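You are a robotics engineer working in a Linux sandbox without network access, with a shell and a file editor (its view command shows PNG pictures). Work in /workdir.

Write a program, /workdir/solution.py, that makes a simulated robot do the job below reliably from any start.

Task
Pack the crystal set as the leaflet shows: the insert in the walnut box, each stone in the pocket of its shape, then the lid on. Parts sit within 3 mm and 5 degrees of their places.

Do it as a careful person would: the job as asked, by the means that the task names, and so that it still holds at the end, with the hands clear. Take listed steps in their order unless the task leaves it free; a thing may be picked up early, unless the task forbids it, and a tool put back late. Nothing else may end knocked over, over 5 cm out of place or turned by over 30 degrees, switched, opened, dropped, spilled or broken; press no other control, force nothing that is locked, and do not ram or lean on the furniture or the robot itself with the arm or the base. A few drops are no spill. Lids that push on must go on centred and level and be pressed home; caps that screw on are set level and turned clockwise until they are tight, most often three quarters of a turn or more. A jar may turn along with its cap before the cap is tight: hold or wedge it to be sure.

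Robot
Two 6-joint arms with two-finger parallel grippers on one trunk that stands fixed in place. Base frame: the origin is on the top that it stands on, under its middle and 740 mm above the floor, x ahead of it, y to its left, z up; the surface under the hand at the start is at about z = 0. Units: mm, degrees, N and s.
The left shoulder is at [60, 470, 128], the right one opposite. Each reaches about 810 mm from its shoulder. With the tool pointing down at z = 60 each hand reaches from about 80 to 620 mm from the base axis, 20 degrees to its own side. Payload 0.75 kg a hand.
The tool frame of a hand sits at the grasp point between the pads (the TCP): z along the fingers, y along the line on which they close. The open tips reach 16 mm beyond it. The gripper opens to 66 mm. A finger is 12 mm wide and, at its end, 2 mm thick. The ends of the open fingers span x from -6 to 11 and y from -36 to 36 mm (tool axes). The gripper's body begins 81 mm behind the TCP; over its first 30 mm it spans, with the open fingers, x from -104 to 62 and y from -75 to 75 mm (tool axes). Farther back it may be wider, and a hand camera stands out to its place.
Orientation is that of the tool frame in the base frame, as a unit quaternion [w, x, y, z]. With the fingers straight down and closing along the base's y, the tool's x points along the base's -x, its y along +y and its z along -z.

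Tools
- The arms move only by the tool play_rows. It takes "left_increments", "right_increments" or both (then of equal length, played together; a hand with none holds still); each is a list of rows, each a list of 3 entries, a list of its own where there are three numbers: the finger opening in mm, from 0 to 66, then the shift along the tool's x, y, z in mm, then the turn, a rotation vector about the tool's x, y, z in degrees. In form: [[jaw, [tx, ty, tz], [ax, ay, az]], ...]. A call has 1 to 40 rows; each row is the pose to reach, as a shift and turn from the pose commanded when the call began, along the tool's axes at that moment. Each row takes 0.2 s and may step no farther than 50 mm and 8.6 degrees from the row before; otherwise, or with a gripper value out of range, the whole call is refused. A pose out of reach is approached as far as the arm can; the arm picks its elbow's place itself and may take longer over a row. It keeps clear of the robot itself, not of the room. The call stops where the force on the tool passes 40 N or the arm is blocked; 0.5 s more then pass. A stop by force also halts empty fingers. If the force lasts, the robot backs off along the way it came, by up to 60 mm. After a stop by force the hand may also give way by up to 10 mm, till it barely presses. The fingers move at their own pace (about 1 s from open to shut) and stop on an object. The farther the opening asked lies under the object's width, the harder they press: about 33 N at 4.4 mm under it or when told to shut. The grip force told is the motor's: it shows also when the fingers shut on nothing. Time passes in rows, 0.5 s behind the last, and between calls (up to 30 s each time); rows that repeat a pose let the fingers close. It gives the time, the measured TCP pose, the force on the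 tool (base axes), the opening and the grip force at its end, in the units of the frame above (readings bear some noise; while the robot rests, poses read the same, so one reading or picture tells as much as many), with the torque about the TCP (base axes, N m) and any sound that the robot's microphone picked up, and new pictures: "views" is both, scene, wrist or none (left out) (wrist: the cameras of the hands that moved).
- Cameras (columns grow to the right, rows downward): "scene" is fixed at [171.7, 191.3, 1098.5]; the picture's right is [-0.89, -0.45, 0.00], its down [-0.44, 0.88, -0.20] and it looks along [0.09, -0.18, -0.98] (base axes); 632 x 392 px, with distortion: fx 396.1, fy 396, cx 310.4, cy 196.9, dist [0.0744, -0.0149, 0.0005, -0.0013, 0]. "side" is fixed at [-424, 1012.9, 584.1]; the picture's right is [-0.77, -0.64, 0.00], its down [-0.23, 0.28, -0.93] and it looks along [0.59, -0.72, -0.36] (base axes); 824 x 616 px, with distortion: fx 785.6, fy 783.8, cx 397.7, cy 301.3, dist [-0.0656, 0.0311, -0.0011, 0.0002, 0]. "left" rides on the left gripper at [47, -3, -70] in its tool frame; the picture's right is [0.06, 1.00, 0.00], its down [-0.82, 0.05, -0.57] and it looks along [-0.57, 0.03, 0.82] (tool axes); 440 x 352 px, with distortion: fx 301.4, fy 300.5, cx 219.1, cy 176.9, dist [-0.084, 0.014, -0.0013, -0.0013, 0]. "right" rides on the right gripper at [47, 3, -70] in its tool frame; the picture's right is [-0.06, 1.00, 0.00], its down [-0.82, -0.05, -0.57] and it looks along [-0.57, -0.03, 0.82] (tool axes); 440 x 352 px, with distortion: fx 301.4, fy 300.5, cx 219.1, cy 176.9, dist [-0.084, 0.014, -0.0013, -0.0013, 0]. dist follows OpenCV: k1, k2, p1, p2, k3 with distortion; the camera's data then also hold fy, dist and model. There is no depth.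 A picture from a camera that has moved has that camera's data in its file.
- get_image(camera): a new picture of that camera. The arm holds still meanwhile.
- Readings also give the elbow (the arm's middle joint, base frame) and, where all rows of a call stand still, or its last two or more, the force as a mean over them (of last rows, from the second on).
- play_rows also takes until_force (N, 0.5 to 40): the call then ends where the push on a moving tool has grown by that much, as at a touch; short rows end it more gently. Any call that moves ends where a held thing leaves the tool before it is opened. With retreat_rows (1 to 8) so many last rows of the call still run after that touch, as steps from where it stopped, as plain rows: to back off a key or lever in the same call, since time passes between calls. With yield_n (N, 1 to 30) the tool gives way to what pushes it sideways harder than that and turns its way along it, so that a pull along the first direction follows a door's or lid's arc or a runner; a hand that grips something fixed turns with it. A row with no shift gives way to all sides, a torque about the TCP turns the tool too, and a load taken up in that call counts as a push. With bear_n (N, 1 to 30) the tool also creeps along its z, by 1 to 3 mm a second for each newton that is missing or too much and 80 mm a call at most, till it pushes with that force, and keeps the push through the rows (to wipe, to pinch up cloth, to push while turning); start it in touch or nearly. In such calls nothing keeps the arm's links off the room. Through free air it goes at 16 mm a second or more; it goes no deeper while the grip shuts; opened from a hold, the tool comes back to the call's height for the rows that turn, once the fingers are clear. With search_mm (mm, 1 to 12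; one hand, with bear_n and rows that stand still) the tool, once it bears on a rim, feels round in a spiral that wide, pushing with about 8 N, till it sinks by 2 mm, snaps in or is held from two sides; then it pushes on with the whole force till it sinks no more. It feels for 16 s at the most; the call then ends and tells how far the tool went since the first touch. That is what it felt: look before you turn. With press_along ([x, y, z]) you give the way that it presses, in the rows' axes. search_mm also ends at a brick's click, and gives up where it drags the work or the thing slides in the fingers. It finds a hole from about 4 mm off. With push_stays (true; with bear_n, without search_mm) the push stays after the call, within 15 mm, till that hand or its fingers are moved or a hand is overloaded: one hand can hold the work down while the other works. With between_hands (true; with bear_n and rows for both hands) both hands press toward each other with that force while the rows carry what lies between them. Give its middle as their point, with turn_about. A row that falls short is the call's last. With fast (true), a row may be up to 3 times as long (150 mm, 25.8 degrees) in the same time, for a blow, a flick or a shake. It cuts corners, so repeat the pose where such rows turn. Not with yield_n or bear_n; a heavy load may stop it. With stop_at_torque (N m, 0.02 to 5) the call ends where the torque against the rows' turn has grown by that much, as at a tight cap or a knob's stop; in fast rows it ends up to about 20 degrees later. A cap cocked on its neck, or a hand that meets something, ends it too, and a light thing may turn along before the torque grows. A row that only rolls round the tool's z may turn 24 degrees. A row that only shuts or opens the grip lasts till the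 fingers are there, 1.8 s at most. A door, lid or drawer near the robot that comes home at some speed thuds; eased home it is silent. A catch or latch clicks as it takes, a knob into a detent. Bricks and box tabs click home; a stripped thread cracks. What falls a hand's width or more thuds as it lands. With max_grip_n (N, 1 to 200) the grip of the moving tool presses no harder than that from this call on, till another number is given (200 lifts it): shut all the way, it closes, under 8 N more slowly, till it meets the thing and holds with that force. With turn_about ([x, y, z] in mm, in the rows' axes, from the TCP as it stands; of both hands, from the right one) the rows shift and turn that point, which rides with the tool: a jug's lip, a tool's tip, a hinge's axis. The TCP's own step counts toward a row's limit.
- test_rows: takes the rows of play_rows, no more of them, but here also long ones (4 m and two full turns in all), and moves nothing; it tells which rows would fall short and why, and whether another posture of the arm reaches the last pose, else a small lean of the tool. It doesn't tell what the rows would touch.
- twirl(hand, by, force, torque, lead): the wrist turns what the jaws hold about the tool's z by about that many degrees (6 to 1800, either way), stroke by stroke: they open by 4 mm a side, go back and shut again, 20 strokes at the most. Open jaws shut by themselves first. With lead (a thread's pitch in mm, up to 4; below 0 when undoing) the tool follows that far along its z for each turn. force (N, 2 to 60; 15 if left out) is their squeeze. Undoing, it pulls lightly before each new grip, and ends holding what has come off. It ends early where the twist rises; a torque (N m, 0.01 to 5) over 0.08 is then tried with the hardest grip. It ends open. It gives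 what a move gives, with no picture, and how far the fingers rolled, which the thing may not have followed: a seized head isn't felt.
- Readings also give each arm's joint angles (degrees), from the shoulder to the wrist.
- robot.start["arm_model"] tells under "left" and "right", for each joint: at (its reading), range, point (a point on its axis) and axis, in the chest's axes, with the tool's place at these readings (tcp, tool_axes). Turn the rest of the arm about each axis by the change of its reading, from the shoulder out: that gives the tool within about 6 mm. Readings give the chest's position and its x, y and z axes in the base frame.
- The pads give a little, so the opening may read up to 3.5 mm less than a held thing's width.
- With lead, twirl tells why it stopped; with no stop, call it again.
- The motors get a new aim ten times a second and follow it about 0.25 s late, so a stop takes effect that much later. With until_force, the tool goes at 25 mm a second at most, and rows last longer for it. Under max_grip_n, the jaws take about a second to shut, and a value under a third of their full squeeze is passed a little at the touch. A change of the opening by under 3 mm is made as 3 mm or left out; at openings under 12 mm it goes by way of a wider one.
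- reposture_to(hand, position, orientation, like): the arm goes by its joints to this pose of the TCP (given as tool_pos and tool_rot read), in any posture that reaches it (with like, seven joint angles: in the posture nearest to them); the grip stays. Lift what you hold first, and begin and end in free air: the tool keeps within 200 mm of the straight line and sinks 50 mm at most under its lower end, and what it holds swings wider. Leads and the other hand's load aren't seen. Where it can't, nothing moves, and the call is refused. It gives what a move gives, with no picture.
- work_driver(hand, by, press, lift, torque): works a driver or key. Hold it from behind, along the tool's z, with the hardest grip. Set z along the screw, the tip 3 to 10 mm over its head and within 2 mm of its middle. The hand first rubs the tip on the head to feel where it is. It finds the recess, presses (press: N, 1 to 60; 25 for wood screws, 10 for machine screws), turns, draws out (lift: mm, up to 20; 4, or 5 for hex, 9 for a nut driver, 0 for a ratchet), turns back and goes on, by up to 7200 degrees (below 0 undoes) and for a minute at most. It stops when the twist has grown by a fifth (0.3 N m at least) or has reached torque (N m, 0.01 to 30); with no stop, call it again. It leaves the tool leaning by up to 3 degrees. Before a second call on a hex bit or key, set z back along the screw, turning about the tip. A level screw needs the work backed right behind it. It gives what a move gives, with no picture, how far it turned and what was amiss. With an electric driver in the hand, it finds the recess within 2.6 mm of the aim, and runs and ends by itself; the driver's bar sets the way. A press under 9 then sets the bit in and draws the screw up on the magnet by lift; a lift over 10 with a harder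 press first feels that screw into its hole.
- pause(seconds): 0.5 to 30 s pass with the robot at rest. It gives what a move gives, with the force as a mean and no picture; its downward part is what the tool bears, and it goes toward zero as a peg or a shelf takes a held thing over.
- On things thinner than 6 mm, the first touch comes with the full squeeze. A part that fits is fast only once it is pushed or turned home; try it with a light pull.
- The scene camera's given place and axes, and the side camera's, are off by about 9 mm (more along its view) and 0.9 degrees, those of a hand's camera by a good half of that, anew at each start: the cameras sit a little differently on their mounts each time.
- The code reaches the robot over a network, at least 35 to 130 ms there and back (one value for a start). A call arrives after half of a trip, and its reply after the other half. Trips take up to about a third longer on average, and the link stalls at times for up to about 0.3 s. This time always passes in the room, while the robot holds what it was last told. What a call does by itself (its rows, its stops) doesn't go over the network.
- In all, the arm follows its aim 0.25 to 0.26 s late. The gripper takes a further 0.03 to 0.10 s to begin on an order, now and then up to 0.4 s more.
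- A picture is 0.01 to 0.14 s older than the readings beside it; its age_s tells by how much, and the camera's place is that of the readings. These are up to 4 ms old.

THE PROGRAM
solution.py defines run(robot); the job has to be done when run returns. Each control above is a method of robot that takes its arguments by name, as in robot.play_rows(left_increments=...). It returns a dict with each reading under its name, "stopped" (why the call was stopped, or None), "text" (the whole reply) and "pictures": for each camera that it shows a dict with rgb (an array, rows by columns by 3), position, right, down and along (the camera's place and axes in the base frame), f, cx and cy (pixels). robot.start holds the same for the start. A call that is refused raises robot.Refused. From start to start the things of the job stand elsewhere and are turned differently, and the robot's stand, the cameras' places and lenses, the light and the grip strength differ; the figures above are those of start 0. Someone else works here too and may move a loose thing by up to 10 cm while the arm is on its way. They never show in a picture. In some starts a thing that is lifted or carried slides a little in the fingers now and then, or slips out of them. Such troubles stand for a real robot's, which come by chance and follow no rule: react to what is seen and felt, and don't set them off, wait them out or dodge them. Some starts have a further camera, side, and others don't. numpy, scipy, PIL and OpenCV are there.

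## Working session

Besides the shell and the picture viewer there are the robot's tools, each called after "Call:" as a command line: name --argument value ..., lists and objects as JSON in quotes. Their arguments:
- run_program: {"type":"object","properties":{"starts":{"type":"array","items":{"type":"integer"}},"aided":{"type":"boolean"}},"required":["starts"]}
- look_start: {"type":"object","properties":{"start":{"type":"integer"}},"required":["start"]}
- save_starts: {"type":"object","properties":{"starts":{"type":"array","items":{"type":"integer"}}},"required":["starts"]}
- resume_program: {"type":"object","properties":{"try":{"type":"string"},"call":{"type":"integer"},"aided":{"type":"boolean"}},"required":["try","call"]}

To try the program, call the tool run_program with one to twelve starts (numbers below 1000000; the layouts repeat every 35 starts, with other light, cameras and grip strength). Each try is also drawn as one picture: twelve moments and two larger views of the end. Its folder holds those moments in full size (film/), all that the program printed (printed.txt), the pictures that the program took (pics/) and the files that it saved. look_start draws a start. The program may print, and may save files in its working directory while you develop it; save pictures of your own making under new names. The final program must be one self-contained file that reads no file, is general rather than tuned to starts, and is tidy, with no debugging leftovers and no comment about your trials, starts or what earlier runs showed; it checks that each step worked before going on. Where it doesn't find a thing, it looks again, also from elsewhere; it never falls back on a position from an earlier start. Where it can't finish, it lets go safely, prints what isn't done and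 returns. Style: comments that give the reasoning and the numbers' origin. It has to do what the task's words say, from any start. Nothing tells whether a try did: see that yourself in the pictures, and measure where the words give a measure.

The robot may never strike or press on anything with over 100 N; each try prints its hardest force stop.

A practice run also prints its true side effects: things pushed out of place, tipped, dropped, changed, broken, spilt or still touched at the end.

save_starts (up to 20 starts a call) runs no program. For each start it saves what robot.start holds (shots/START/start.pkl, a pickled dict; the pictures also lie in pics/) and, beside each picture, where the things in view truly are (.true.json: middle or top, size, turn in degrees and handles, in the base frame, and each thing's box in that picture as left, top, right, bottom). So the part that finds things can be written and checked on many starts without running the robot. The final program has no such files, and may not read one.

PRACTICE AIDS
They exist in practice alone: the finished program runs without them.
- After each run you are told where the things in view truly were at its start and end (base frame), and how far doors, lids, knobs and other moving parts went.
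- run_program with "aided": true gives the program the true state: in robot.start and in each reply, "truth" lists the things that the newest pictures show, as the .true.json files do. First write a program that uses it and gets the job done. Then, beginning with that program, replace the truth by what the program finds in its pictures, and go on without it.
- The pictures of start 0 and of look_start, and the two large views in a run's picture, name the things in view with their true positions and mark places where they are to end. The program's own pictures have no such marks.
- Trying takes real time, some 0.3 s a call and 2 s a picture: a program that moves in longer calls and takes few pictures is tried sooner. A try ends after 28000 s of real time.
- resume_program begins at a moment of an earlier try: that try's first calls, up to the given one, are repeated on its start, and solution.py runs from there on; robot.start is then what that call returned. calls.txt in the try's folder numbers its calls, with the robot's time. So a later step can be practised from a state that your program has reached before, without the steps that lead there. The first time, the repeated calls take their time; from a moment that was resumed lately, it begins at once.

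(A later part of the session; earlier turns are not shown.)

```bash
cd /workdir && cat src/p5_arm.py src/p6_scene.py
```

```text
# ---------------------------------------------------------------------------- one arm

OPEN = 66.0
TRAVEL, CARRY, SLOW = 36.0, 22.0, 8.0       # top speeds in mm a row; the robot allows 50


def hand_pose(x, y, z, yaw, pitch=0.0):
    """Fingers down and the camera looking toward yaw; a pitch makes it look more steeply down."""
    return level(x, y, z, yaw) @ FINGERS_DOWN @ spin(y=pitch)


def aimed_at(point, distance, yaw, pitch=0.0):
    """Hand pose that has the point in the clear middle of the picture, between the fingertips."""
    return hand_pose(*point, yaw, pitch) @ shift(-47 + 0.42 * distance, 0, 70 - 0.91 * distance)


class Arm:
    """Moves one arm by its true (estimated) tool pose, allowing for its soft, sticky joints."""

    # What constant joint offsets leave unexplained; it changes as the arm moves on.
    WOBBLE = (0.5, 0.5, 0.4, 0.12, 0.12, 0.12)
    # Spreads as the description gives them: degrees in the joints, millimetres in the mount.
    OFFSETS, MOUNT_ERROR = (1, 1, 1.2, 2.5, 2.5, 3), (4, 4, 7, 0.35, 0.35, 0.35)

    def __init__(self, robot, side, belief):
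        self.robot, self.side, self.belief = robot, side, belief
        self.sign = 1 if side == "left" else -1
        self.offsets, self.mount_error, self.wobble = map(belief.add, (self.OFFSETS, self.MOUNT_ERROR, self.WOBBLE))
        self.unknowns = np.r_[self.offsets, self.mount_error, self.wobble]
        self.balance, self.nominal_mount = np.ones(3), camera_mount(side)
        # Reading less command after a joint has turned down (row 0) or up (row 1); learned in use.
        self.lag = np.array([[0.1, 1.3, 0.5, 0.15, 0.2, 0.2], [-0.1, -0.6, -0.3, -0.15, -0.2, -0.2]])
        self.jaw, self.stopped = OPEN, None
        self.read(robot.start)
        self.command = self.joints.copy()

    def read(self, reply):
        """The joints read to 0.1 degrees; the tool's pose, good to 0.1 mm, refines them."""
        self.reply, self.opening, self.force = reply, reply[self.side + "_grip_width"], np.array(reply[self.side + "_force"])
        joints = np.delete(reply[self.side + "_joint angles"], 2) * np.array([-self.sign, 1, 1, -self.sign, 1, -self.sign])
        w, *axis = reply[self.side + "_tool_rot"]
        told = pose(reply[self.side + "_tool_pos"], turn(np.degrees(2 * np.arctan2(norm(axis), w)) * np.array(axis) / norm(axis)))
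        tool, trust = forward(self.side, joints), 1 / np.array([0.1, 0.1, 0.1, 0.04, 0.04, 0.04])
        slopes = np.array([untwist(inv(tool) @ forward(self.side, joints + 0.01 * one)) / 0.01 for one in np.eye(6)]).T
        self.joints = joints + np.linalg.lstsq(np.vstack([slopes * trust[:, None], np.eye(6) / 0.035]),
                                               np.r_[untwist(inv(tool) @ told) * trust, np.zeros(6)], rcond=None)[0]

    def pose(self, state=None, joints=None):
        state = self.belief.mean if state is None else state
        return forward(self.side, (self.joints if joints is None else joints) + state[self.offsets]) @ twist(state[self.wobble])

    def mount(self, state=None):
        return self.nominal_mount @ twist((self.belief.mean if state is None else state)[self.mount_error])

    def camera(self, state=None, joints=None):
        return self.pose(state, joints) @ self.mount(state)

    def joints_for(self, tool):
        """The joint readings at which the tool truly has this pose."""
        state = self.belief.mean
        return inverse(self.side, tool @ inv(twist(state[self.wobble]))) - state[self.offsets]

    def can_reach(self, tool):
        return reachable(self.side, forward(self.side, self.joints_for(tool))) and reachable(self.side, tool)

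    def outward(self, point):
        """Heading from the shoulder to a point: there the hand's roll is in its middle."""
        x, y = np.subtract(point[:2], SHOULDER[self.side][:2])
        return np.degrees(np.arctan2(y, x))

    def between(self, first, last, pace):
        """Joints along the tool's straight way between two postures, starting and ending softly."""
        start, end = forward(self.side, first), forward(self.side, last)
        # The hand cannot roll past half a turn, so the joints say which way round it goes.
        swing = (last[0] - last[5]) - (first[0] - first[5])
        rest = turn_vector((turn((0, 0, swing)) @ start[:3, :3]).T @ end[:3, :3])
        way = end[:3, 3] - start[:3, 3]
        angle = norm(turn_vector(turn((0, 0, swing / 20)) @ start[:3, :3] @ turn(rest / 20) @ start[:3, :3].T)) * 20
        count = int(np.ceil(1.35 * max(norm(way) / pace, angle / min(8.0, 0.3 * pace), 0.01)))
        time = np.arange(1, count + 1) / count
        return [inverse(self.side, pose(start[:3, 3] + share * way, turn((0, 0, share * swing)) @ start[:3, :3] @ turn(share * rest)))
                for share in 0.4 * time + 0.6 * (1 - np.cos(np.pi * time)) / 2]

    def play(self, commands, look=False, **options):
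        """Commands these joints, one set a row; returns the picture at the end if asked to look."""
        before, poses = self.pose(), [forward(self.side, self.command)]
        for joints in commands + commands[-1:] * look:      # a still row lets the picture catch up
            last, step = poses[-1], untwist(inv(poses[-1]) @ forward(self.side, joints))
            rows = int(max(norm(step[:3]) / 49, norm(step[3:]) / 8.5)) + 1
            poses += [last @ twist(step * (row + 1) / rows) for row in range(rows)]
        while len(poses) > 1:
            # Rows are turns from the call's first pose: 20 of them stay under half a turn.
            steps, poses = [untwist(inv(poses[0]) @ one) for one in poses[1:21]], poses[min(20, len(poses) - 1):]
            rows = [[float(self.jaw), step[:3].tolist(), step[3:].tolist()] for step in steps]
            self.read(self.robot.play_rows(**{self.side + "_increments": rows},
                                           views="wrist" if look and len(poses) == 1 else "none", **options))
            self.stopped = self.reply["stopped"] or "out of reach" in self.reply["text"]
            # After a stop the robot goes on from where the arm is.
            self.command = self.joints.copy() if self.stopped else inverse(self.side, poses[0])
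            if self.stopped:
                break
        gone = untwist(inv(before) @ self.pose())
        self.belief.fade(self.wobble, self.WOBBLE, 0.98 * np.exp(-norm(gone[:3]) / 200 - norm(gone[3:]) / 90))
        if look:
            pictures = self.reply["pictures"] or self.robot.get_image(camera=self.side)["pictures"]
            view = View(pictures[self.side], self)
            view.camera = self.camera()
            view.hide_fingers(self.mount())
            return view
        return None

    def stay(self, jaw=None, rows=1, look=False, **options):
        self.jaw = self.jaw if jaw is None else jaw
        return self.play([self.command] * rows, look, **options)

    def relax(self):
        """Stops pushing: the command goes to where each joint is held by its friction alone."""
        self.play([self.joints - self.lag.mean(0)])

    def go(self, *targets, pace=TRAVEL, jaw=None, look=False, **options):
        """Moves through true tool poses along straight lines."""
        self.jaw = self.jaw if jaw is None else jaw
        path, commands, lag = [self.joints], [], self.joints - self.command
        for target in targets:
            path += self.between(path[-1], self.joints_for(target), pace)
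        for step, joints in zip(np.diff(path, axis=0), path[1:]):
            # Each joint trails by its friction, which builds up within about 0.1 degrees of turn.
            full = np.where(step > 0, self.lag[1], self.lag[0])
            lag = full + (lag - full) * np.exp(-abs(step) / 0.1)
            commands.append(joints - lag)
        view = self.play(commands, look, **options)
        if not self.stopped and self.force[2] < 5:
            for joint in np.flatnonzero((abs(path[-1] - path[max(0, len(path) - 4)]) > 0.7) & (abs(lag - full) < 0.05)):
                self.lag[int(step[joint] > 0), joint] += 0.4 * np.clip(self.joints[joint] - path[-1][joint], -0.7, 0.7)
        return view

    def nudge(self, step, point):
        """Adds a shift, and a turn about a point of the tool, to the command; both in base axes.

        Repeated with what is still amiss, this winds up the joints until they overcome friction.
        """
        command = forward(self.side, self.command)
        pivot = pose(point - self.pose()[:3, 3] + command[:3, 3])
        self.play([inverse(self.side, pivot @ twist(step) @ inv(pivot) @ command)])

    def see_fingers(self, view):
        """The fingers' outline in the picture shows how the camera sits on the hand."""
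        # The mount is least sure along the view, so the search starts from three depths.
        match = max((self.belief.match(view, view.raw, np.ones_like(view.free), finger_edges(view.opening),
                                       lambda state: inv(self.mount(state)), self.mount_error, (reach, 14, 8, 4, 2, 2),
                                       shift(z=depth) @ inv(self.mount()))
                     for reach, depth in ((14, 0), (30, 0), (22, -9), (22, 9))), key=lambda match: match.count)
        if match.share < 0.75 or match.count < 50 or match.surprise > 6:
            return False
        self.belief.accept(match)
        view.camera, view.free[:] = self.camera(joints=view.joints), 1
        view.hide_fingers(self.mount())
        return True

    def balance_colours(self, view):
        """Takes the picture's commonest tint, that of the table, for the known one."""
        pixels = view.raw[view.free > 0][::7] + 1
        tint = np.log(pixels[:, 0] / pixels[:, 2])
        table = pixels[(abs(tint - np.median(tint)) < 0.1) & (pixels[:, 1] > np.percentile(pixels[:, 1], 30))]
        self.balance = TABLE_COLOUR / np.median(table if len(table) else pixels, 0)


# ---------------------------------------------------------------------------- finding things


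class Trouble(Exception):
    """A step has failed and cannot be put right."""


def standing(across, around, height=0.15):
    """Spread of the pose of something that stands on a level surface."""
    return across, across, height, 0.05, 0.05, around


class Scene:
    """The two arms and the parts, and the ways to find a part and to measure its pose."""

    def __init__(self, robot):
        self.belief = Belief()
        self.left, self.right = (Arm(robot, side, self.belief) for side in ("left", "right"))
        self.cradle, self.box, self.insert, self.lid = (make().join(self.belief) for make in (make_cradle, make_box, make_insert, make_lid))
        self.stones = [Stone(name).join(self.belief).belongs(self.insert, pocket_place(number), POCKET_DEPTH, STONES[name][4])
                       for number, name in enumerate(STONES)]
        self.insert.belongs(self.box, shift(z=BOX_FLOOR), BOX_SIZE[2] - BOX_FLOOR)
        # The insert stands proud of the box, and the lid goes over it down to the box's rim.
        self.lid.belongs(self.insert, shift(z=self.insert.depth), INSERT_SIZE[2] - self.insert.depth)
        self.parts = [self.insert, *self.stones, self.lid]

    def fit(self, view, part, reaches=(4, 2, 2), behind=(), guess=None, image=None, edges=None):
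        """Matches a part to the picture, leaving out what the fingers and the given parts hide."""
        arm, free = view.arm, view.free.copy()
        if part.holder is arm and part in self.stones:
            free[:] = 1                                     # the camera looks in between the pads
        for other in behind:
            view.cover(free, apply(inv(view.camera), other.body()))

        def predict(state):
            if part.holder is arm:
                return inv(arm.mount(state)) @ part.local(state)
            return inv(arm.camera(state, view.joints)) @ part.pose(state)

        unknowns = np.r_[part.index, arm.mount_error] if part.holder is arm else np.r_[part.unknowns, arm.unknowns]
        image = view.rgb if image is None else image
        return self.belief.match(view, image, free, part.edges if edges is None else edges, predict, unknowns, reaches, guess, part.depth_error)

    def fit_box(self, view, guess=None):
        """Matches the empty box and its cradle as one."""
        # The dark outline has no look-alikes near it, so it can be sought from far off first.
        outline = np.concatenate([rim(self.box.outline, BOX_SIZE[2], HIDDEN, LIGHTER, 4),
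                                  rim(rectangle(*CRADLE_INSIDE), CRADLE_SIZE[2], LIGHTER, HIDDEN, 4)])
        light = cv2.GaussianBlur(np.dstack([100 * (1 - walnut_likeness(view.rgb))] * 3).astype(np.float32), (0, 0), 1)
        guesses = [self.fit(view, self.cradle, (reach, 12, 6), guess=guess, image=light, edges=outline).placed for reach in (8, 20, 40)]
        edges = np.concatenate([self.box.edges, self.cradle.edges])
        return max((self.fit(view, self.cradle, guess=start, edges=edges) for start in guesses + [guess]), key=Match.merit)

    def trust(self, view, match, share=0.6, count=25):
        """Takes a match into the belief if enough edges agree and it is no wild jump."""
        good = match.share >= share and match.support >= share / 2 and match.count >= count and match.surprise < 6
        if good:
            self.belief.accept(match)
            view.camera = view.arm.camera(joints=view.joints)
        return good

    def candidates(self, views, part, frame, half_size, yaws=range(0, 180, 3), count=1):
        """Where a long part may lie, from its colour inside its outline and none round it."""
        plan = Plan(views, frame @ shift(z=part.height), half_size, 3.0)
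        regions = [(widened(part.outline, 14), widened(part.outline, 4), -0.4)]
        if part is self.insert:
            likeness, regions = grey_likeness(plan.rgb), regions + [(part.outline, None, 0.6)]
        else:
            label = rectangle(*LABEL_SIZE)
            likeness = walnut_likeness(plan.rgb)
            regions += [(part.outline, label, 0.45), (label, None, -0.15 if part is self.lid else 0.15)]
        return [(score, place @ shift(z=-part.height)) for score, place in plan.matches(likeness, regions, yaws, count)]

    def calibrate(self, arm):
        """Learns the arm's errors from its fingers and from the box, seen from all sides."""
        y = arm.sign
        finger_views = []
        for vantage in ((250, 225 * y, 250, -90 * y), (170, 100 * y, 250, -20 * y), (330, 200 * y, 240, -120 * y), (200, 330 * y, 240, -50 * y)):
            views = arm.go(hand_pose(*vantage, 10), jaw=30, look=True), arm.stay(OPEN, rows=4, look=True)
            finger_views += [view for view in views if arm.see_fingers(view)]
            arm.balance_colours(views[1])
            if len(finger_views) >= 2 and self.first_sight_of_box(views[1]):
                break
        else:
            raise Trouble(f"the {arm.side} hand's camera does not find the box")
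        box_views, spot = [views[1]], apply(self.cradle.pose(), (-100 * y, 0, BOX_SIZE[2]))
        for swing, pitch, distance in ((-150, 15, 200), (-90, 5, 270), (-40, 5, 200), (0, -10, 160), (70, 0, 260), (140, 15, 200)):
            vantage = aimed_at(spot, distance, arm.outward(spot) + swing * y, pitch)
            # Between the camera's pole and the leaflet.
            if arm.can_reach(vantage) and 140 < vantage[0, 3] < 400:
                box_views.append(arm.go(vantage, look=True))
                self.trust(box_views[-1], self.fit_box(box_views[-1]), count=60)
        return finger_views, box_views

    def recalibrate(self, pictures):
        """Goes over all pictures again: the first fits were linearised degrees from the truth."""
        self.belief.cov[:] = 0
        self.cradle.put(self.cradle.pose(), standing(20, 5))
        for arm, (finger_views, box_views) in pictures.items():
            self.belief.loosen(arm.unknowns, arm.OFFSETS + arm.MOUNT_ERROR + arm.WOBBLE)
            for view in finger_views:
                arm.see_fingers(view)
            seen = 0
            for view in box_views:
                self.belief.reset(arm.wobble, arm.WOBBLE)
                seen += self.trust(view, self.fit_box(view), count=60)
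            self.belief.reset(arm.wobble, arm.WOBBLE)
            if seen < 3:
                raise Trouble(f"the {arm.side} arm could not be calibrated on the box")
        self.box.put(pose(), standing(0.2, 0.05, 0), self.cradle)

    def first_sight_of_box(self, view):
        known = self.cradle.base is not None
        for _, guess in self.candidates([view], self.box, shift(300, 50), (330, 400), count=3):
            # The leaflet shows the box with its -x end, which takes the cube, at the robot's left.
            guess = guess @ spin(z=180 * (guess[1, 0] > 0))
            if not known:
                self.cradle.put(guess, standing(40, 10))
            if self.trust(view, self.fit_box(view, inv(view.camera) @ guess), share=0.7, count=100):
                return True
        self.cradle.base = self.cradle.base if known else None
        return False

    def dots_agree(self, view, placed):
        """The label's row of dots runs from red to purple; the wrong way round, text lies there."""
        spots = at_height([(LABEL_DOTS[0] * share, LABEL_DOTS[1]) for share in np.linspace(-1, 1, 7)], LID_SIZE[2])
        pixels = view.pixels(apply(placed, spots))
        red, _, blue = view.sample(view.rgb, pixels[None])[0].T + 1
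        warmth = np.log(red / blue)
        return view.is_free(view.free, pixels).all() and warmth[:3].mean() - warmth[4:].mean() > 0.4

    def locate(self, views, part):
        """Looks for a loose part in these pictures.

        If it is not made out, it keeps its last place, and the likeliest other one is noted as a glimpse.
        """
        last, part.glimpse = None if part.base is None else part.pose(), None
        for view in views:
            view.camera = view.arm.camera(joints=view.joints)
        aims = np.array([view.camera[:2, 3] + view.camera[:2, 2] * view.camera[2, 3] for view in views])
        area = shift(*(aims.min(0) + aims.max(0)) / 2), np.ptp(aims, axis=0) / 2 + 260
        if (self.locate_stone if part in self.stones else self.locate_long)(views, part, *area):
            return True
        part.put(last, standing(2, 2))
        return False

    def locate_long(self, views, part, frame, half_size):
        """Finds the insert or the lid in these pictures, and which way round it lies."""
        for score, guess in self.candidates(views, part, frame, half_size, count=3):
            if score < 0.3:
                break
            if part.glimpse is None and norm((guess - self.box.pose())[:2, 3]) > 30:
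                part.glimpse = guess[:3, 3]
            for view in sorted(views, key=lambda view: -view.coverage(guess, part))[:2]:
                fits = []
                for base in (guess, guess @ spin(z=180)):
                    part.put(base, standing(10, 3))
                    match = max((self.fit(view, part, (reach, 4, 2, 2)) for reach in (5, 12)), key=Match.merit)
                    if part is self.insert or self.dots_agree(view, match.placed):
                        fits.append((match.merit(), base, match))
                fits.sort(key=lambda entry: -entry[0])
                if fits and (len(fits) == 1 or fits[0][0] > 1.15 * fits[1][0]):
                    _, part.base, match = fits[0]
                    if self.trust(view, match, share=0.65, count=100):
                        return True
        return False

    def locate_stone(self, views, stone, frame, half_size):
        """Finds a stone by its colour, and its turn by its outline; the edges confirm the shape."""
        plan = Plan(views, frame @ shift(z=stone.top), half_size, 2.0)
        blob = [(regular(16, 10), None, 0.7), (regular(16, 36), regular(16, 28), -0.3)]
        for score, spot in plan.matches(stone_likeness(plan, stone), blob, [0], count=6, apart=30):
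            if score < 0.45:
                break
            if stone.glimpse is None:
                stone.glimpse = spot[:3, 3]
            for view in sorted(views, key=lambda view: -view.coverage(spot @ shift(z=-stone.top), stone))[:2]:
                if self.stone_at(view, stone, spot[:2, 3]):
                    return True
        return False

    def stone_at(self, view, stone, spot):
        near = Plan([view], shift(*spot), (40, 40), 2.0)
        on_tray = near.seen.any() and np.mean(near.rgb[near.seen].mean(1) < 0.5 * TABLE_COLOUR.mean()) > 0.5
        floor = TRAY_FLOOR * on_tray
        plan = Plan([view], shift(*spot, floor + stone.top), (36, 36), 0.5)
        likeness, light = stone_likeness(plan, stone) * plan.seen, plan.rgb.mean(2)
        if (likeness > 0.5).sum() < 100:
            return False
        # The sides get about half the light of the top.
        top = likeness * ramp(light / np.percentile(light[likeness > 0.5], 75), 0.55, 0.8)
        regions = [(stone.outline, widened(stone.outline, -3), 0.5), (widened(stone.outline, 3), stone.outline, -0.5)]
        guess = plan.matches(top, regions, range(0, stone.period, 4))[0][1]
        stone.put(guess @ shift(z=-stone.top), standing(2, 4, 0.4 if on_tray else 0.2))
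        return self.trust(view, self.fit(view, stone), share=0.7, count=40)
```

```bash
cd /workdir && cat src/p7_search.py src/p9_job.py dev.py rp.py mk.sh nt.sh
```

```text
# ---------------------------------------------------------------------------- looking about

# Vantages (x, y, z, yaw, pitch) that cover the left arm's half of the table; the right arm has
# their mirror images. They keep the hand 100 mm clear of the leaflet and of the camera's pole.
VANTAGES = ((250, 60, 240, 0, 10), (170, 160, 200, 0, 12), (230, 290, 200, 0, 12), (300, 400, 200, -50, 12), (260, 540, 240, 10, 10))
MORE_VANTAGES = ((330, 200, 200, -20, 10), (380, 330, 200, 0, 0), (330, 480, 200, 60, 10), (290, 150, 220, -140, 10),
                 (230, 300, 220, -150, 10), (180, 20, 200, -60, 10))
SAFE_HEIGHT = 100.0         # of an empty hand's TCP: its tips then pass 30 mm over the closed box


class Mishap(Exception):
    """A step has gone wrong in a way that a fresh attempt can put right."""


def extra(error, slack, limit):
    """A correction for an error: none within the slack, else a little more than it, up to the limit."""
    size = norm(error)
    return -error * min(size + slack, limit) / size if size > slack else 0 * error


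def amiss(actual, wanted):
    """Shift and turn, in base axes, by which a pose is off."""
    return np.r_[actual[:3, 3] - wanted[:3, 3], turn_vector(actual[:3, :3] @ wanted[:3, :3].T)]


class Searcher(Scene):
    """Moves the empty hands about, to find the parts and to check that they are in place."""

    def __init__(self, robot):
        super().__init__(robot)
        self.busy, self.views = [self.left, self.right], []

    def park(self, arm):
        if arm in self.busy:
            self.busy.remove(arm)
            self.fly(arm, hand_pose(240, 400 * arm.sign, 220, -20 * arm.sign))

    def use(self, arm):
        """Only one arm is over the table's middle at a time."""
        self.park(self.right if arm is self.left else self.left)
        self.busy = [arm]

    def fly(self, arm, target, **options):
        """Takes an empty hand up, over and down; it turns while it is away from the leaflet."""
        here = arm.pose()
        if here[2, 3] < SAFE_HEIGHT - 8:
            arm.go(shift(z=SAFE_HEIGHT - here[2, 3]) @ here, pace=CARRY)
        ends = [pose((min(end[0, 3], 330), end[1, 3], max(end[2, 3], SAFE_HEIGHT)), end[:3, :3]) for end in (arm.pose(), target)]
        far = norm(amiss(*ends)[:3]) > 60 or norm(amiss(*ends)[3:]) > 20
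        route = [end for end, beyond in zip(ends, (here, target)) if far and (beyond[0, 3] > 350 or beyond[2, 3] < SAFE_HEIGHT - 8)]
        return arm.go(*filter(arm.can_reach, route), target, **options)

    def look(self, arm, vantage):
        self.use(arm)
        return self.fly(arm, vantage, jaw=OPEN, look=True)

    def vantages(self, arm, table):
        poses = (hand_pose(x, y * arm.sign, z, yaw * arm.sign, pitch) for x, y, z, yaw, pitch in table)
        return [(arm, vantage) for vantage in poses if arm.can_reach(vantage)]

    def vantages_of(self, point, distances, arms=None):
        """Views of a point from several sides, by the nearer arm first."""
        found = []
        for arm in arms or sorted((self.left, self.right), key=lambda arm: norm(point - SHOULDER[arm.side])):
            for distance, swing in zip(distances, (0, -70, 70, -140)):
                poses = (aimed_at(point, distance, arm.outward(point) + share * swing * arm.sign, pitch)
                         for share in (1, 0.5, 0) for pitch in (5, -10, -25))
                found += [(arm, vantage) for vantage in poses
                          if arm.can_reach(vantage) and 120 < vantage[0, 3] < 330 + vantage[2, 3] / 2][:1]
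        return found

    def prepare(self):
        """Calibrates both arms on the empty box, and looks over the table."""
        pictures = {}
        for arm in (self.right, self.left):
            self.use(arm)
            pictures[arm] = self.calibrate(arm)
            self.views += [self.look(*vantage) for vantage in self.vantages(arm, VANTAGES)]
        self.recalibrate(pictures)
        for part in self.parts:
            self.locate(self.views, part)

    def search(self, part):
        """Looks round the part's last place first, then all over the table; a glimpse is followed up."""
        last = part.pose()[:3, 3] if part.base is not None else self.cradle.pose()[:3, 3] if part.glimpse is None else part.glimpse
        distances = (290, 230, 230, 290) if part in self.stones else (360, 300, 300, 360)
        everywhere = self.vantages(self.left, VANTAGES + MORE_VANTAGES) + self.vantages(self.right, VANTAGES + MORE_VANTAGES)
        everywhere.sort(key=lambda entry: (entry[0].sign * last[1] < 0, norm(entry[1][:3, 3] - last)))
        queue, followed, views = self.vantages_of(last, distances) + everywhere, [last], []
        while queue:
            views.append(self.look(*queue.pop(0)))
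            if self.locate(views[-1:], part) or (len(views) > 1 and self.locate(views[-3:], part)):
                return
            if part.glimpse is not None and all(norm(part.glimpse - spot) > 50 for spot in followed):
                followed.append(part.glimpse)
                queue[:0] = self.vantages_of(part.glimpse, distances)[:3]
        raise Trouble(f"the {part.name} is nowhere to be seen")

    def hiding(self, view, part):
        """The other parts that can stand between the camera and this one."""
        def in_front(other):
            if other.holder is view.arm or other.holder is part:
                return True
            heights = other.body()[:, 2].max(), part.body()[:, 2].max()
            nearer = norm(other.pose()[:3, 3] - view.camera[:3, 3]) < norm(part.pose()[:3, 3] - view.camera[:3, 3])
            return heights[0] > heights[1] + 3 or (nearer and heights[0] > heights[1] - 3)

        return [other for other in self.parts + [self.box]
                if other is not part and other.base is not None and part.holder is not view.arm and in_front(other)]

    def see(self, view, part, reaches=(4, 2, 2), guess=None):
        """Matches what can be seen of a part; in the hand's shade a stone shows only its silhouette."""
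        edges = part.crown if part.holder is part.host else part.edges
        if part in self.stones and part.holder is not part.host:
            edges = part.silhouette(inv(inv(view.camera) @ part.pose() if guess is None else guess)[:3, 3])
        return self.fit(view, part, reaches, self.hiding(view, part), guess, edges=edges)

    def track(self, view, part, spread):
        """Updates the pose of a part that may have moved by about this much; tells if it was seen."""
        self.belief.loosen(part.index, spread)
        return self.trust(view, self.see(view, part)) or self.trust(view, self.see(view, part, (10, 5, 2, 2)), share=0.7)

    def track_box(self, view, unsure=None):
        """The box is loose and gets pushed about; its cradle ties the arm to the table."""
        self.trust(view, self.see(view, self.cradle))
        uppermost = next(part for part in (self.lid, self.insert, self.box) if part is self.box or part.holder is part.host)
        if uppermost is not unsure:
            self.belief.loosen(self.box.index, standing(0.3, 0.1, 0))
            self.track(view, uppermost, np.zeros(6))

    def place_of(self, part):
        """Of the places that a part's symmetry allows, the one nearest to how it is turned."""
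        angle = heading(inv(part.host.pose() @ part.place) @ part.pose())
        return part.place @ spin(z=round(angle / part.period) * part.period)

    def measure(self, part, views):
        """How far a part that was let go at its place is off it; None if it is not seen there twice."""
        place, size = self.place_of(part), np.ptp(part.outline, axis=0)
        spread = (2, 2, 2.5, *np.minimum(np.degrees(2.5 / size[::-1]), 3), np.degrees(2 / size.max()))
        guesses, seen = [inv(part.host.pose()) @ part.pose(), place], 0
        part.put(guesses[0], spread, part.host)
        if part in self.stones:
            self.belief.loosen(self.box.index, standing(1.2, 0.3, 0))       # it has 1.8 mm of play
        for view in views:
            self.track_box(view, part)
            if seen:
                seen += self.track(view, part, np.zeros(6))
            else:
                fits = [self.see(view, part, (8, 4, 2, 2), inv(view.camera) @ part.host.pose() @ guess) for guess in guesses]
                seen += self.trust(view, max(fits, key=Match.merit), share=0.7)
            if seen == 2:
                return inv(place) @ part.local()
        return None


# ---------------------------------------------------------------------------- the job

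ATTEMPTS = 8


class Job(Handler):
    """Packs the parts in the leaflet's order; whatever goes wrong leads to a fresh look and try."""

    def goals(self, part):
        return [part.host.pose() @ part.place @ spin(z=angle) for angle in range(0, 360, part.period)]

    def bare_spots(self):
        """Places beside the box, about midway between the arms, where a stone can stand free."""
        box, spots = self.cradle.pose()[:3, 3], []
        for x, y in ((x, y) for x in (-90, 90, -130) for y in (0, -40, 40, -80, 80)):
            disc = regular(12, 40) + (box[0] + x, y)
            ground = Plan(self.views, shift(box[0] + x, y), (30, 30), 5.0)
            taken = (walnut_likeness(ground.rgb) + grey_likeness(ground.rgb) > 0.5) | (ground.rgb[..., 1] < 0.4 * TABLE_COLOUR[1])
            others = [other for other in self.parts + [self.cradle] if other.base is not None and other.holder not in self.busy]
            if box[0] + x > 120 and all(gap(disc, other.body()) > 0 for other in others):
                spots.append(((taken & ground.seen).mean() > 0.2, len(spots), shift(box[0] + x, y)))
        return [spot for *_, spot in sorted(spots)]

    def relays(self, part, start):
        """Ways to stand a stone where a hand that reaches its pocket can take it over."""
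        for spot in self.bare_spots():
            plans = []
            for yaw in range(0, 360, 30):
                onward = self.plans(part, spot @ spin(z=yaw), self.goals(part), self.grips(part)[::5])
                if onward:
                    plans += [(cost + onward[0][0], *rest) for cost, *rest in self.plans(part, start, [spot @ spin(z=yaw)], self.grips(part))]
            if plans:
                return sorted(plans, key=lambda plan: plan[0])
        return []

    def advance(self, part, choice):
        """Moves a part into its place, or else to where it can be taken on from."""
        start = self.level_pose(part)
        plans = self.plans(part, start, self.goals(part), self.grips(part))
        direct = plans and (part not in self.stones or plans[0][0] < 20)
        plans = plans if direct or part not in self.stones else self.relays(part, start)
        if not plans:
            raise Trouble(f"the {part.name} is out of reach")
        _, arm, grip, goal = plans[min(choice, len(plans) - 1)]
        self.take(arm, part, grip)
        (self.seat if direct else self.set_down)(arm, part, goal)

    def let_go(self):
        """Puts back what a hand still holds, or notes where it fell."""
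        for part in self.parts:
            arm = part.holder
            if arm in (self.left, self.right):
                if self.holds(arm, part):
                    try:
                        self.set_down(arm, part, part.home)
                    except Mishap as mishap:
                        print(f"{mishap} while it is put back")
                if part.holder is arm:
                    part.put(level(*part.pose()[:2, 3], 0, heading(part.pose())), standing(5, 5))

    def pack(self, part):
        lost = part.base is None
        for _ in range(ATTEMPTS):
            try:
                if lost:
                    over_place = part.base is not None and norm((part.pose() - part.host.pose() @ part.place)[:2, 3]) < 8
                    if over_place and self.settle(self.busy[0], part):
                        return
                    self.search(part)
                self.advance(part, 0)
                lost = False
            except Mishap as mishap:
                print(f"{mishap}; looking again")
                self.let_go()
                lost = True
            if part.packed:
                return
        raise Trouble(f"the {part.name} would not go into its place")


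def run(robot):
    job = Job(robot)
    try:
        job.prepare()
        for part in job.parts:
            job.pack(part)
        print("The set is packed.")
    except (Trouble, robot.Refused) as trouble:
        job.let_go()
        print(f"Stopped: {trouble}. Not packed: {', '.join(part.name for part in job.parts if not part.packed)}.")
    for arm in list(job.busy):
        job.park(arm)
# ---- development only
import pickle as _pk, time as _tm, os as _os
np.set_printoptions(precision=2, suppress=True, linewidth=200)
NOTE=[]
def note(*a):
    t=' '.join(str(round(x,2)) if isinstance(x,float) else str(x) for x in a); NOTE.append(t)
    if ECHO: print(t)
ECHO=False
class Logged:
    def __init__(s,robot): s.r=robot; s.start=robot.start; s.Refused=robot.Refused; s.log=[('start',{},robot.start)]; s.pics=0
    def __getattr__(s,n):
        def f(**k):
            r=getattr(s.r,n)(**k); s.log.append((n,k,r))
            if r.get('stopped'): note('  STOP',len(s.log)-1,r['stopped'])
            return r
        return f
class Replay:
    class Refused(Exception): pass
    def __init__(s,path,live=None,upto=10**9): s.log=_pk.load(open(path,'rb')); s.start=s.log[0][2]; s.k=0; s.live=live; s.upto=upto
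    def __getattr__(s,n):
        def f(**k):
            s.k+=1
            if s.k>s.upto: return getattr(s.live,n)(**k)
            if s.k>=len(s.log): raise EOFError
            r=s.log[s.k][2]
            if s.log[s.k][0]!=n or ('views' in k and k['views']!=s.log[s.k][1].get('views')): raise EOFError('diverged at %d'%s.k)
            return r
        return f
FITS=[]
_match=Belief.match
def _logged_match(self,view,image,free,edges,predict,index,reaches,*a):
    m=_match(self,view,image,free,edges,predict,index,reaches,*a); m.view=view; m.free=free
    m.name=getattr(CUR[0],'name','fingers'); CUR[0]=None; m.call=len(ROBOT[0].log)-1 if ROBOT else -1
    d=untwist(inv(predict(self.mean))@predict(m.mean))
    note(f'   fit{len(FITS)} c{m.call} {view.arm.side[0]} {m.name} n={m.count} sh={m.share:.2f}/{m.support:.2f} su={m.surprise:.1f}',d); FITS.append(m); return m
Belief.match=_logged_match
CUR=[None];ROBOT=[]
_fit=Scene.fit
def _logged_fit(self,view,part,*a,**k): CUR[0]=part; return _fit(self,view,part,*a,**k)
Scene.fit=_logged_fit
def picture(m,scale=2):
    im=(255*(np.clip(m.view.rgb[:,:,::-1],0,255)/255.)**.8*(0.75+.25*m.free[...,None])).astype(np.uint8); im=cv2.resize(im,None,fx=scale,fy=scale,interpolation=cv2.INTER_CUBIC)
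    if m.search.count:
        for u,g in zip((m.search.pixels+.5)*scale-.5,m.matched): cv2.circle(im,(int(round(u[0])),int(round(u[1]))),1,(0,255,0) if g else (0,0,255),-1)
    cv2.putText(im,f'{FITS.index(m)} c{m.call} {m.name} {m.count} {m.share:.2f}/{m.support:.2f}',(3,14),0,.5,(255,255,0),1,cv2.LINE_AA); return im
_real_run=globals().get('run')
def run(robot):
    t0=_tm.time(); r=Logged(robot); ROBOT[:]=[r]
    try: (globals().get('experiment') or _real_run)(r)
    finally:
        if not isinstance(robot,Replay):
            _pk.dump(r.log,open('log.pkl','wb')); open('notes.txt','w').write('\n'.join(NOTE)+'\n')
        print('calls',len(r.log),'pics',sum(bool(e[2].get('pictures')) for e in r.log),'real',round(_tm.time()-t0),'sim',[e[2]['time'] for e in r.log if 'time' in e[2]][-1])
def TRUE(p):
    for e in ROBOT[0].log[::-1][:3]:
        for t in e[2].get('truth') or []:
            if p.name in t['name']: return 'true',t['centre'],t['yaw'],t['tilt'],t['foot_top_z']
def _spy(cls,name,fmt):
    if cls not in globals() or not hasattr(globals()[cls],name): return
    C=globals()[cls]; f=getattr(C,name)
    def g(self,*a,**k):
        c=len(ROBOT[0].log)-1 if ROBOT else 0
        try: r=f(self,*a,**k)
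        except Exception as e: note(f'#{c}-{len(ROBOT[0].log)-1} {name} !!',repr(e)); raise
        note(f'#{c}-{len(ROBOT[0].log)-1 if ROBOT else 0} {name}',*fmt(self,r,*a)); return r
    setattr(C,name,g)
_spy('Job','take',lambda s,r,a,p,g:(a.side,p.name,'w',a.opening,'grip',untwist(inv(FINGERS_DOWN)@g)[[4]],'off',untwist(p.local()@g),'at',p.pose()[:3,3]))
_spy('Job','measure_held',lambda s,r,v,p:(p.name,untwist(inv(p.base)@p.local())))
_spy('Job','lower',lambda s,r,a,p,g,d:(p.name,amiss(p.pose(),g),a.force,TRUE(p)))
_spy('Job','measure',lambda s,r,p,v:(p.name,None if r is None else untwist(r),TRUE(p)))
_spy('Job','press',lambda s,r,a,p,x:(p.name,x,TRUE(p)))
_spy('Job','set_down',lambda s,r,a,p,g:(p.name,amiss(p.pose(),g)))
_spy('Job','locate',lambda s,r,v,p:(p.name,r,None if p.base is None else p.pose()[:3,3],None if p.base is None else heading(p.pose())))
_nudge=Arm.nudge
def _logged_nudge(self,step,point):
    import sys; L=sys._getframe(1).f_locals
    note(f'     n{len(ROBOT[0].log)-1} e',L.get('error'),'F',self.force,'spot',L.get('spot') if isinstance(L.get('spot'),int) else '','step',np.round(step,1)); return _nudge(self,step,point)
Arm.nudge=_logged_nudge
import sys,glob,os
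sys.path.insert(0,'/workdir')
def load(*extra):
    g={}; exec(compile(''.join(open(f).read() for f in sorted(glob.glob('/workdir/src/p*.py'))+['/workdir/dev.py']+list(extra)),'prog','exec'),g); return g
def rundir(n): return glob.glob('/workdir/runs/%s*'%n)[0]
def replay(n,*extra,own=False,echo=False):
    if own: g={}; exec(compile(open(rundir(n)+'/solution.py').read(),'prog','exec'),g)
    else: g=load(*extra)
    g['ECHO']=echo
    try: g['run'](g['Replay'](rundir(n)+'/log.pkl'))
    except EOFError as e: print('replay ended',e)
    return g
#!/bin/bash
# usage: mk.sh a.py b.py ... -> solution.py
cat "$@" > /workdir/solution.py; python /workdir/chk.py
#!/bin/bash
# nt.sh RUN [pattern] : step lines of a run
d=$(ls -d /workdir/runs/$1* | head -1)
grep -v "   fit" $d/notes.txt | grep -v "measure_held" | grep -v "^#30-30 locate" | grep -E "${2:-^#|STOP}" | sed -E 's/ +/ /g; s/\[ /[/g' | cut -c1-${3:-200}
```

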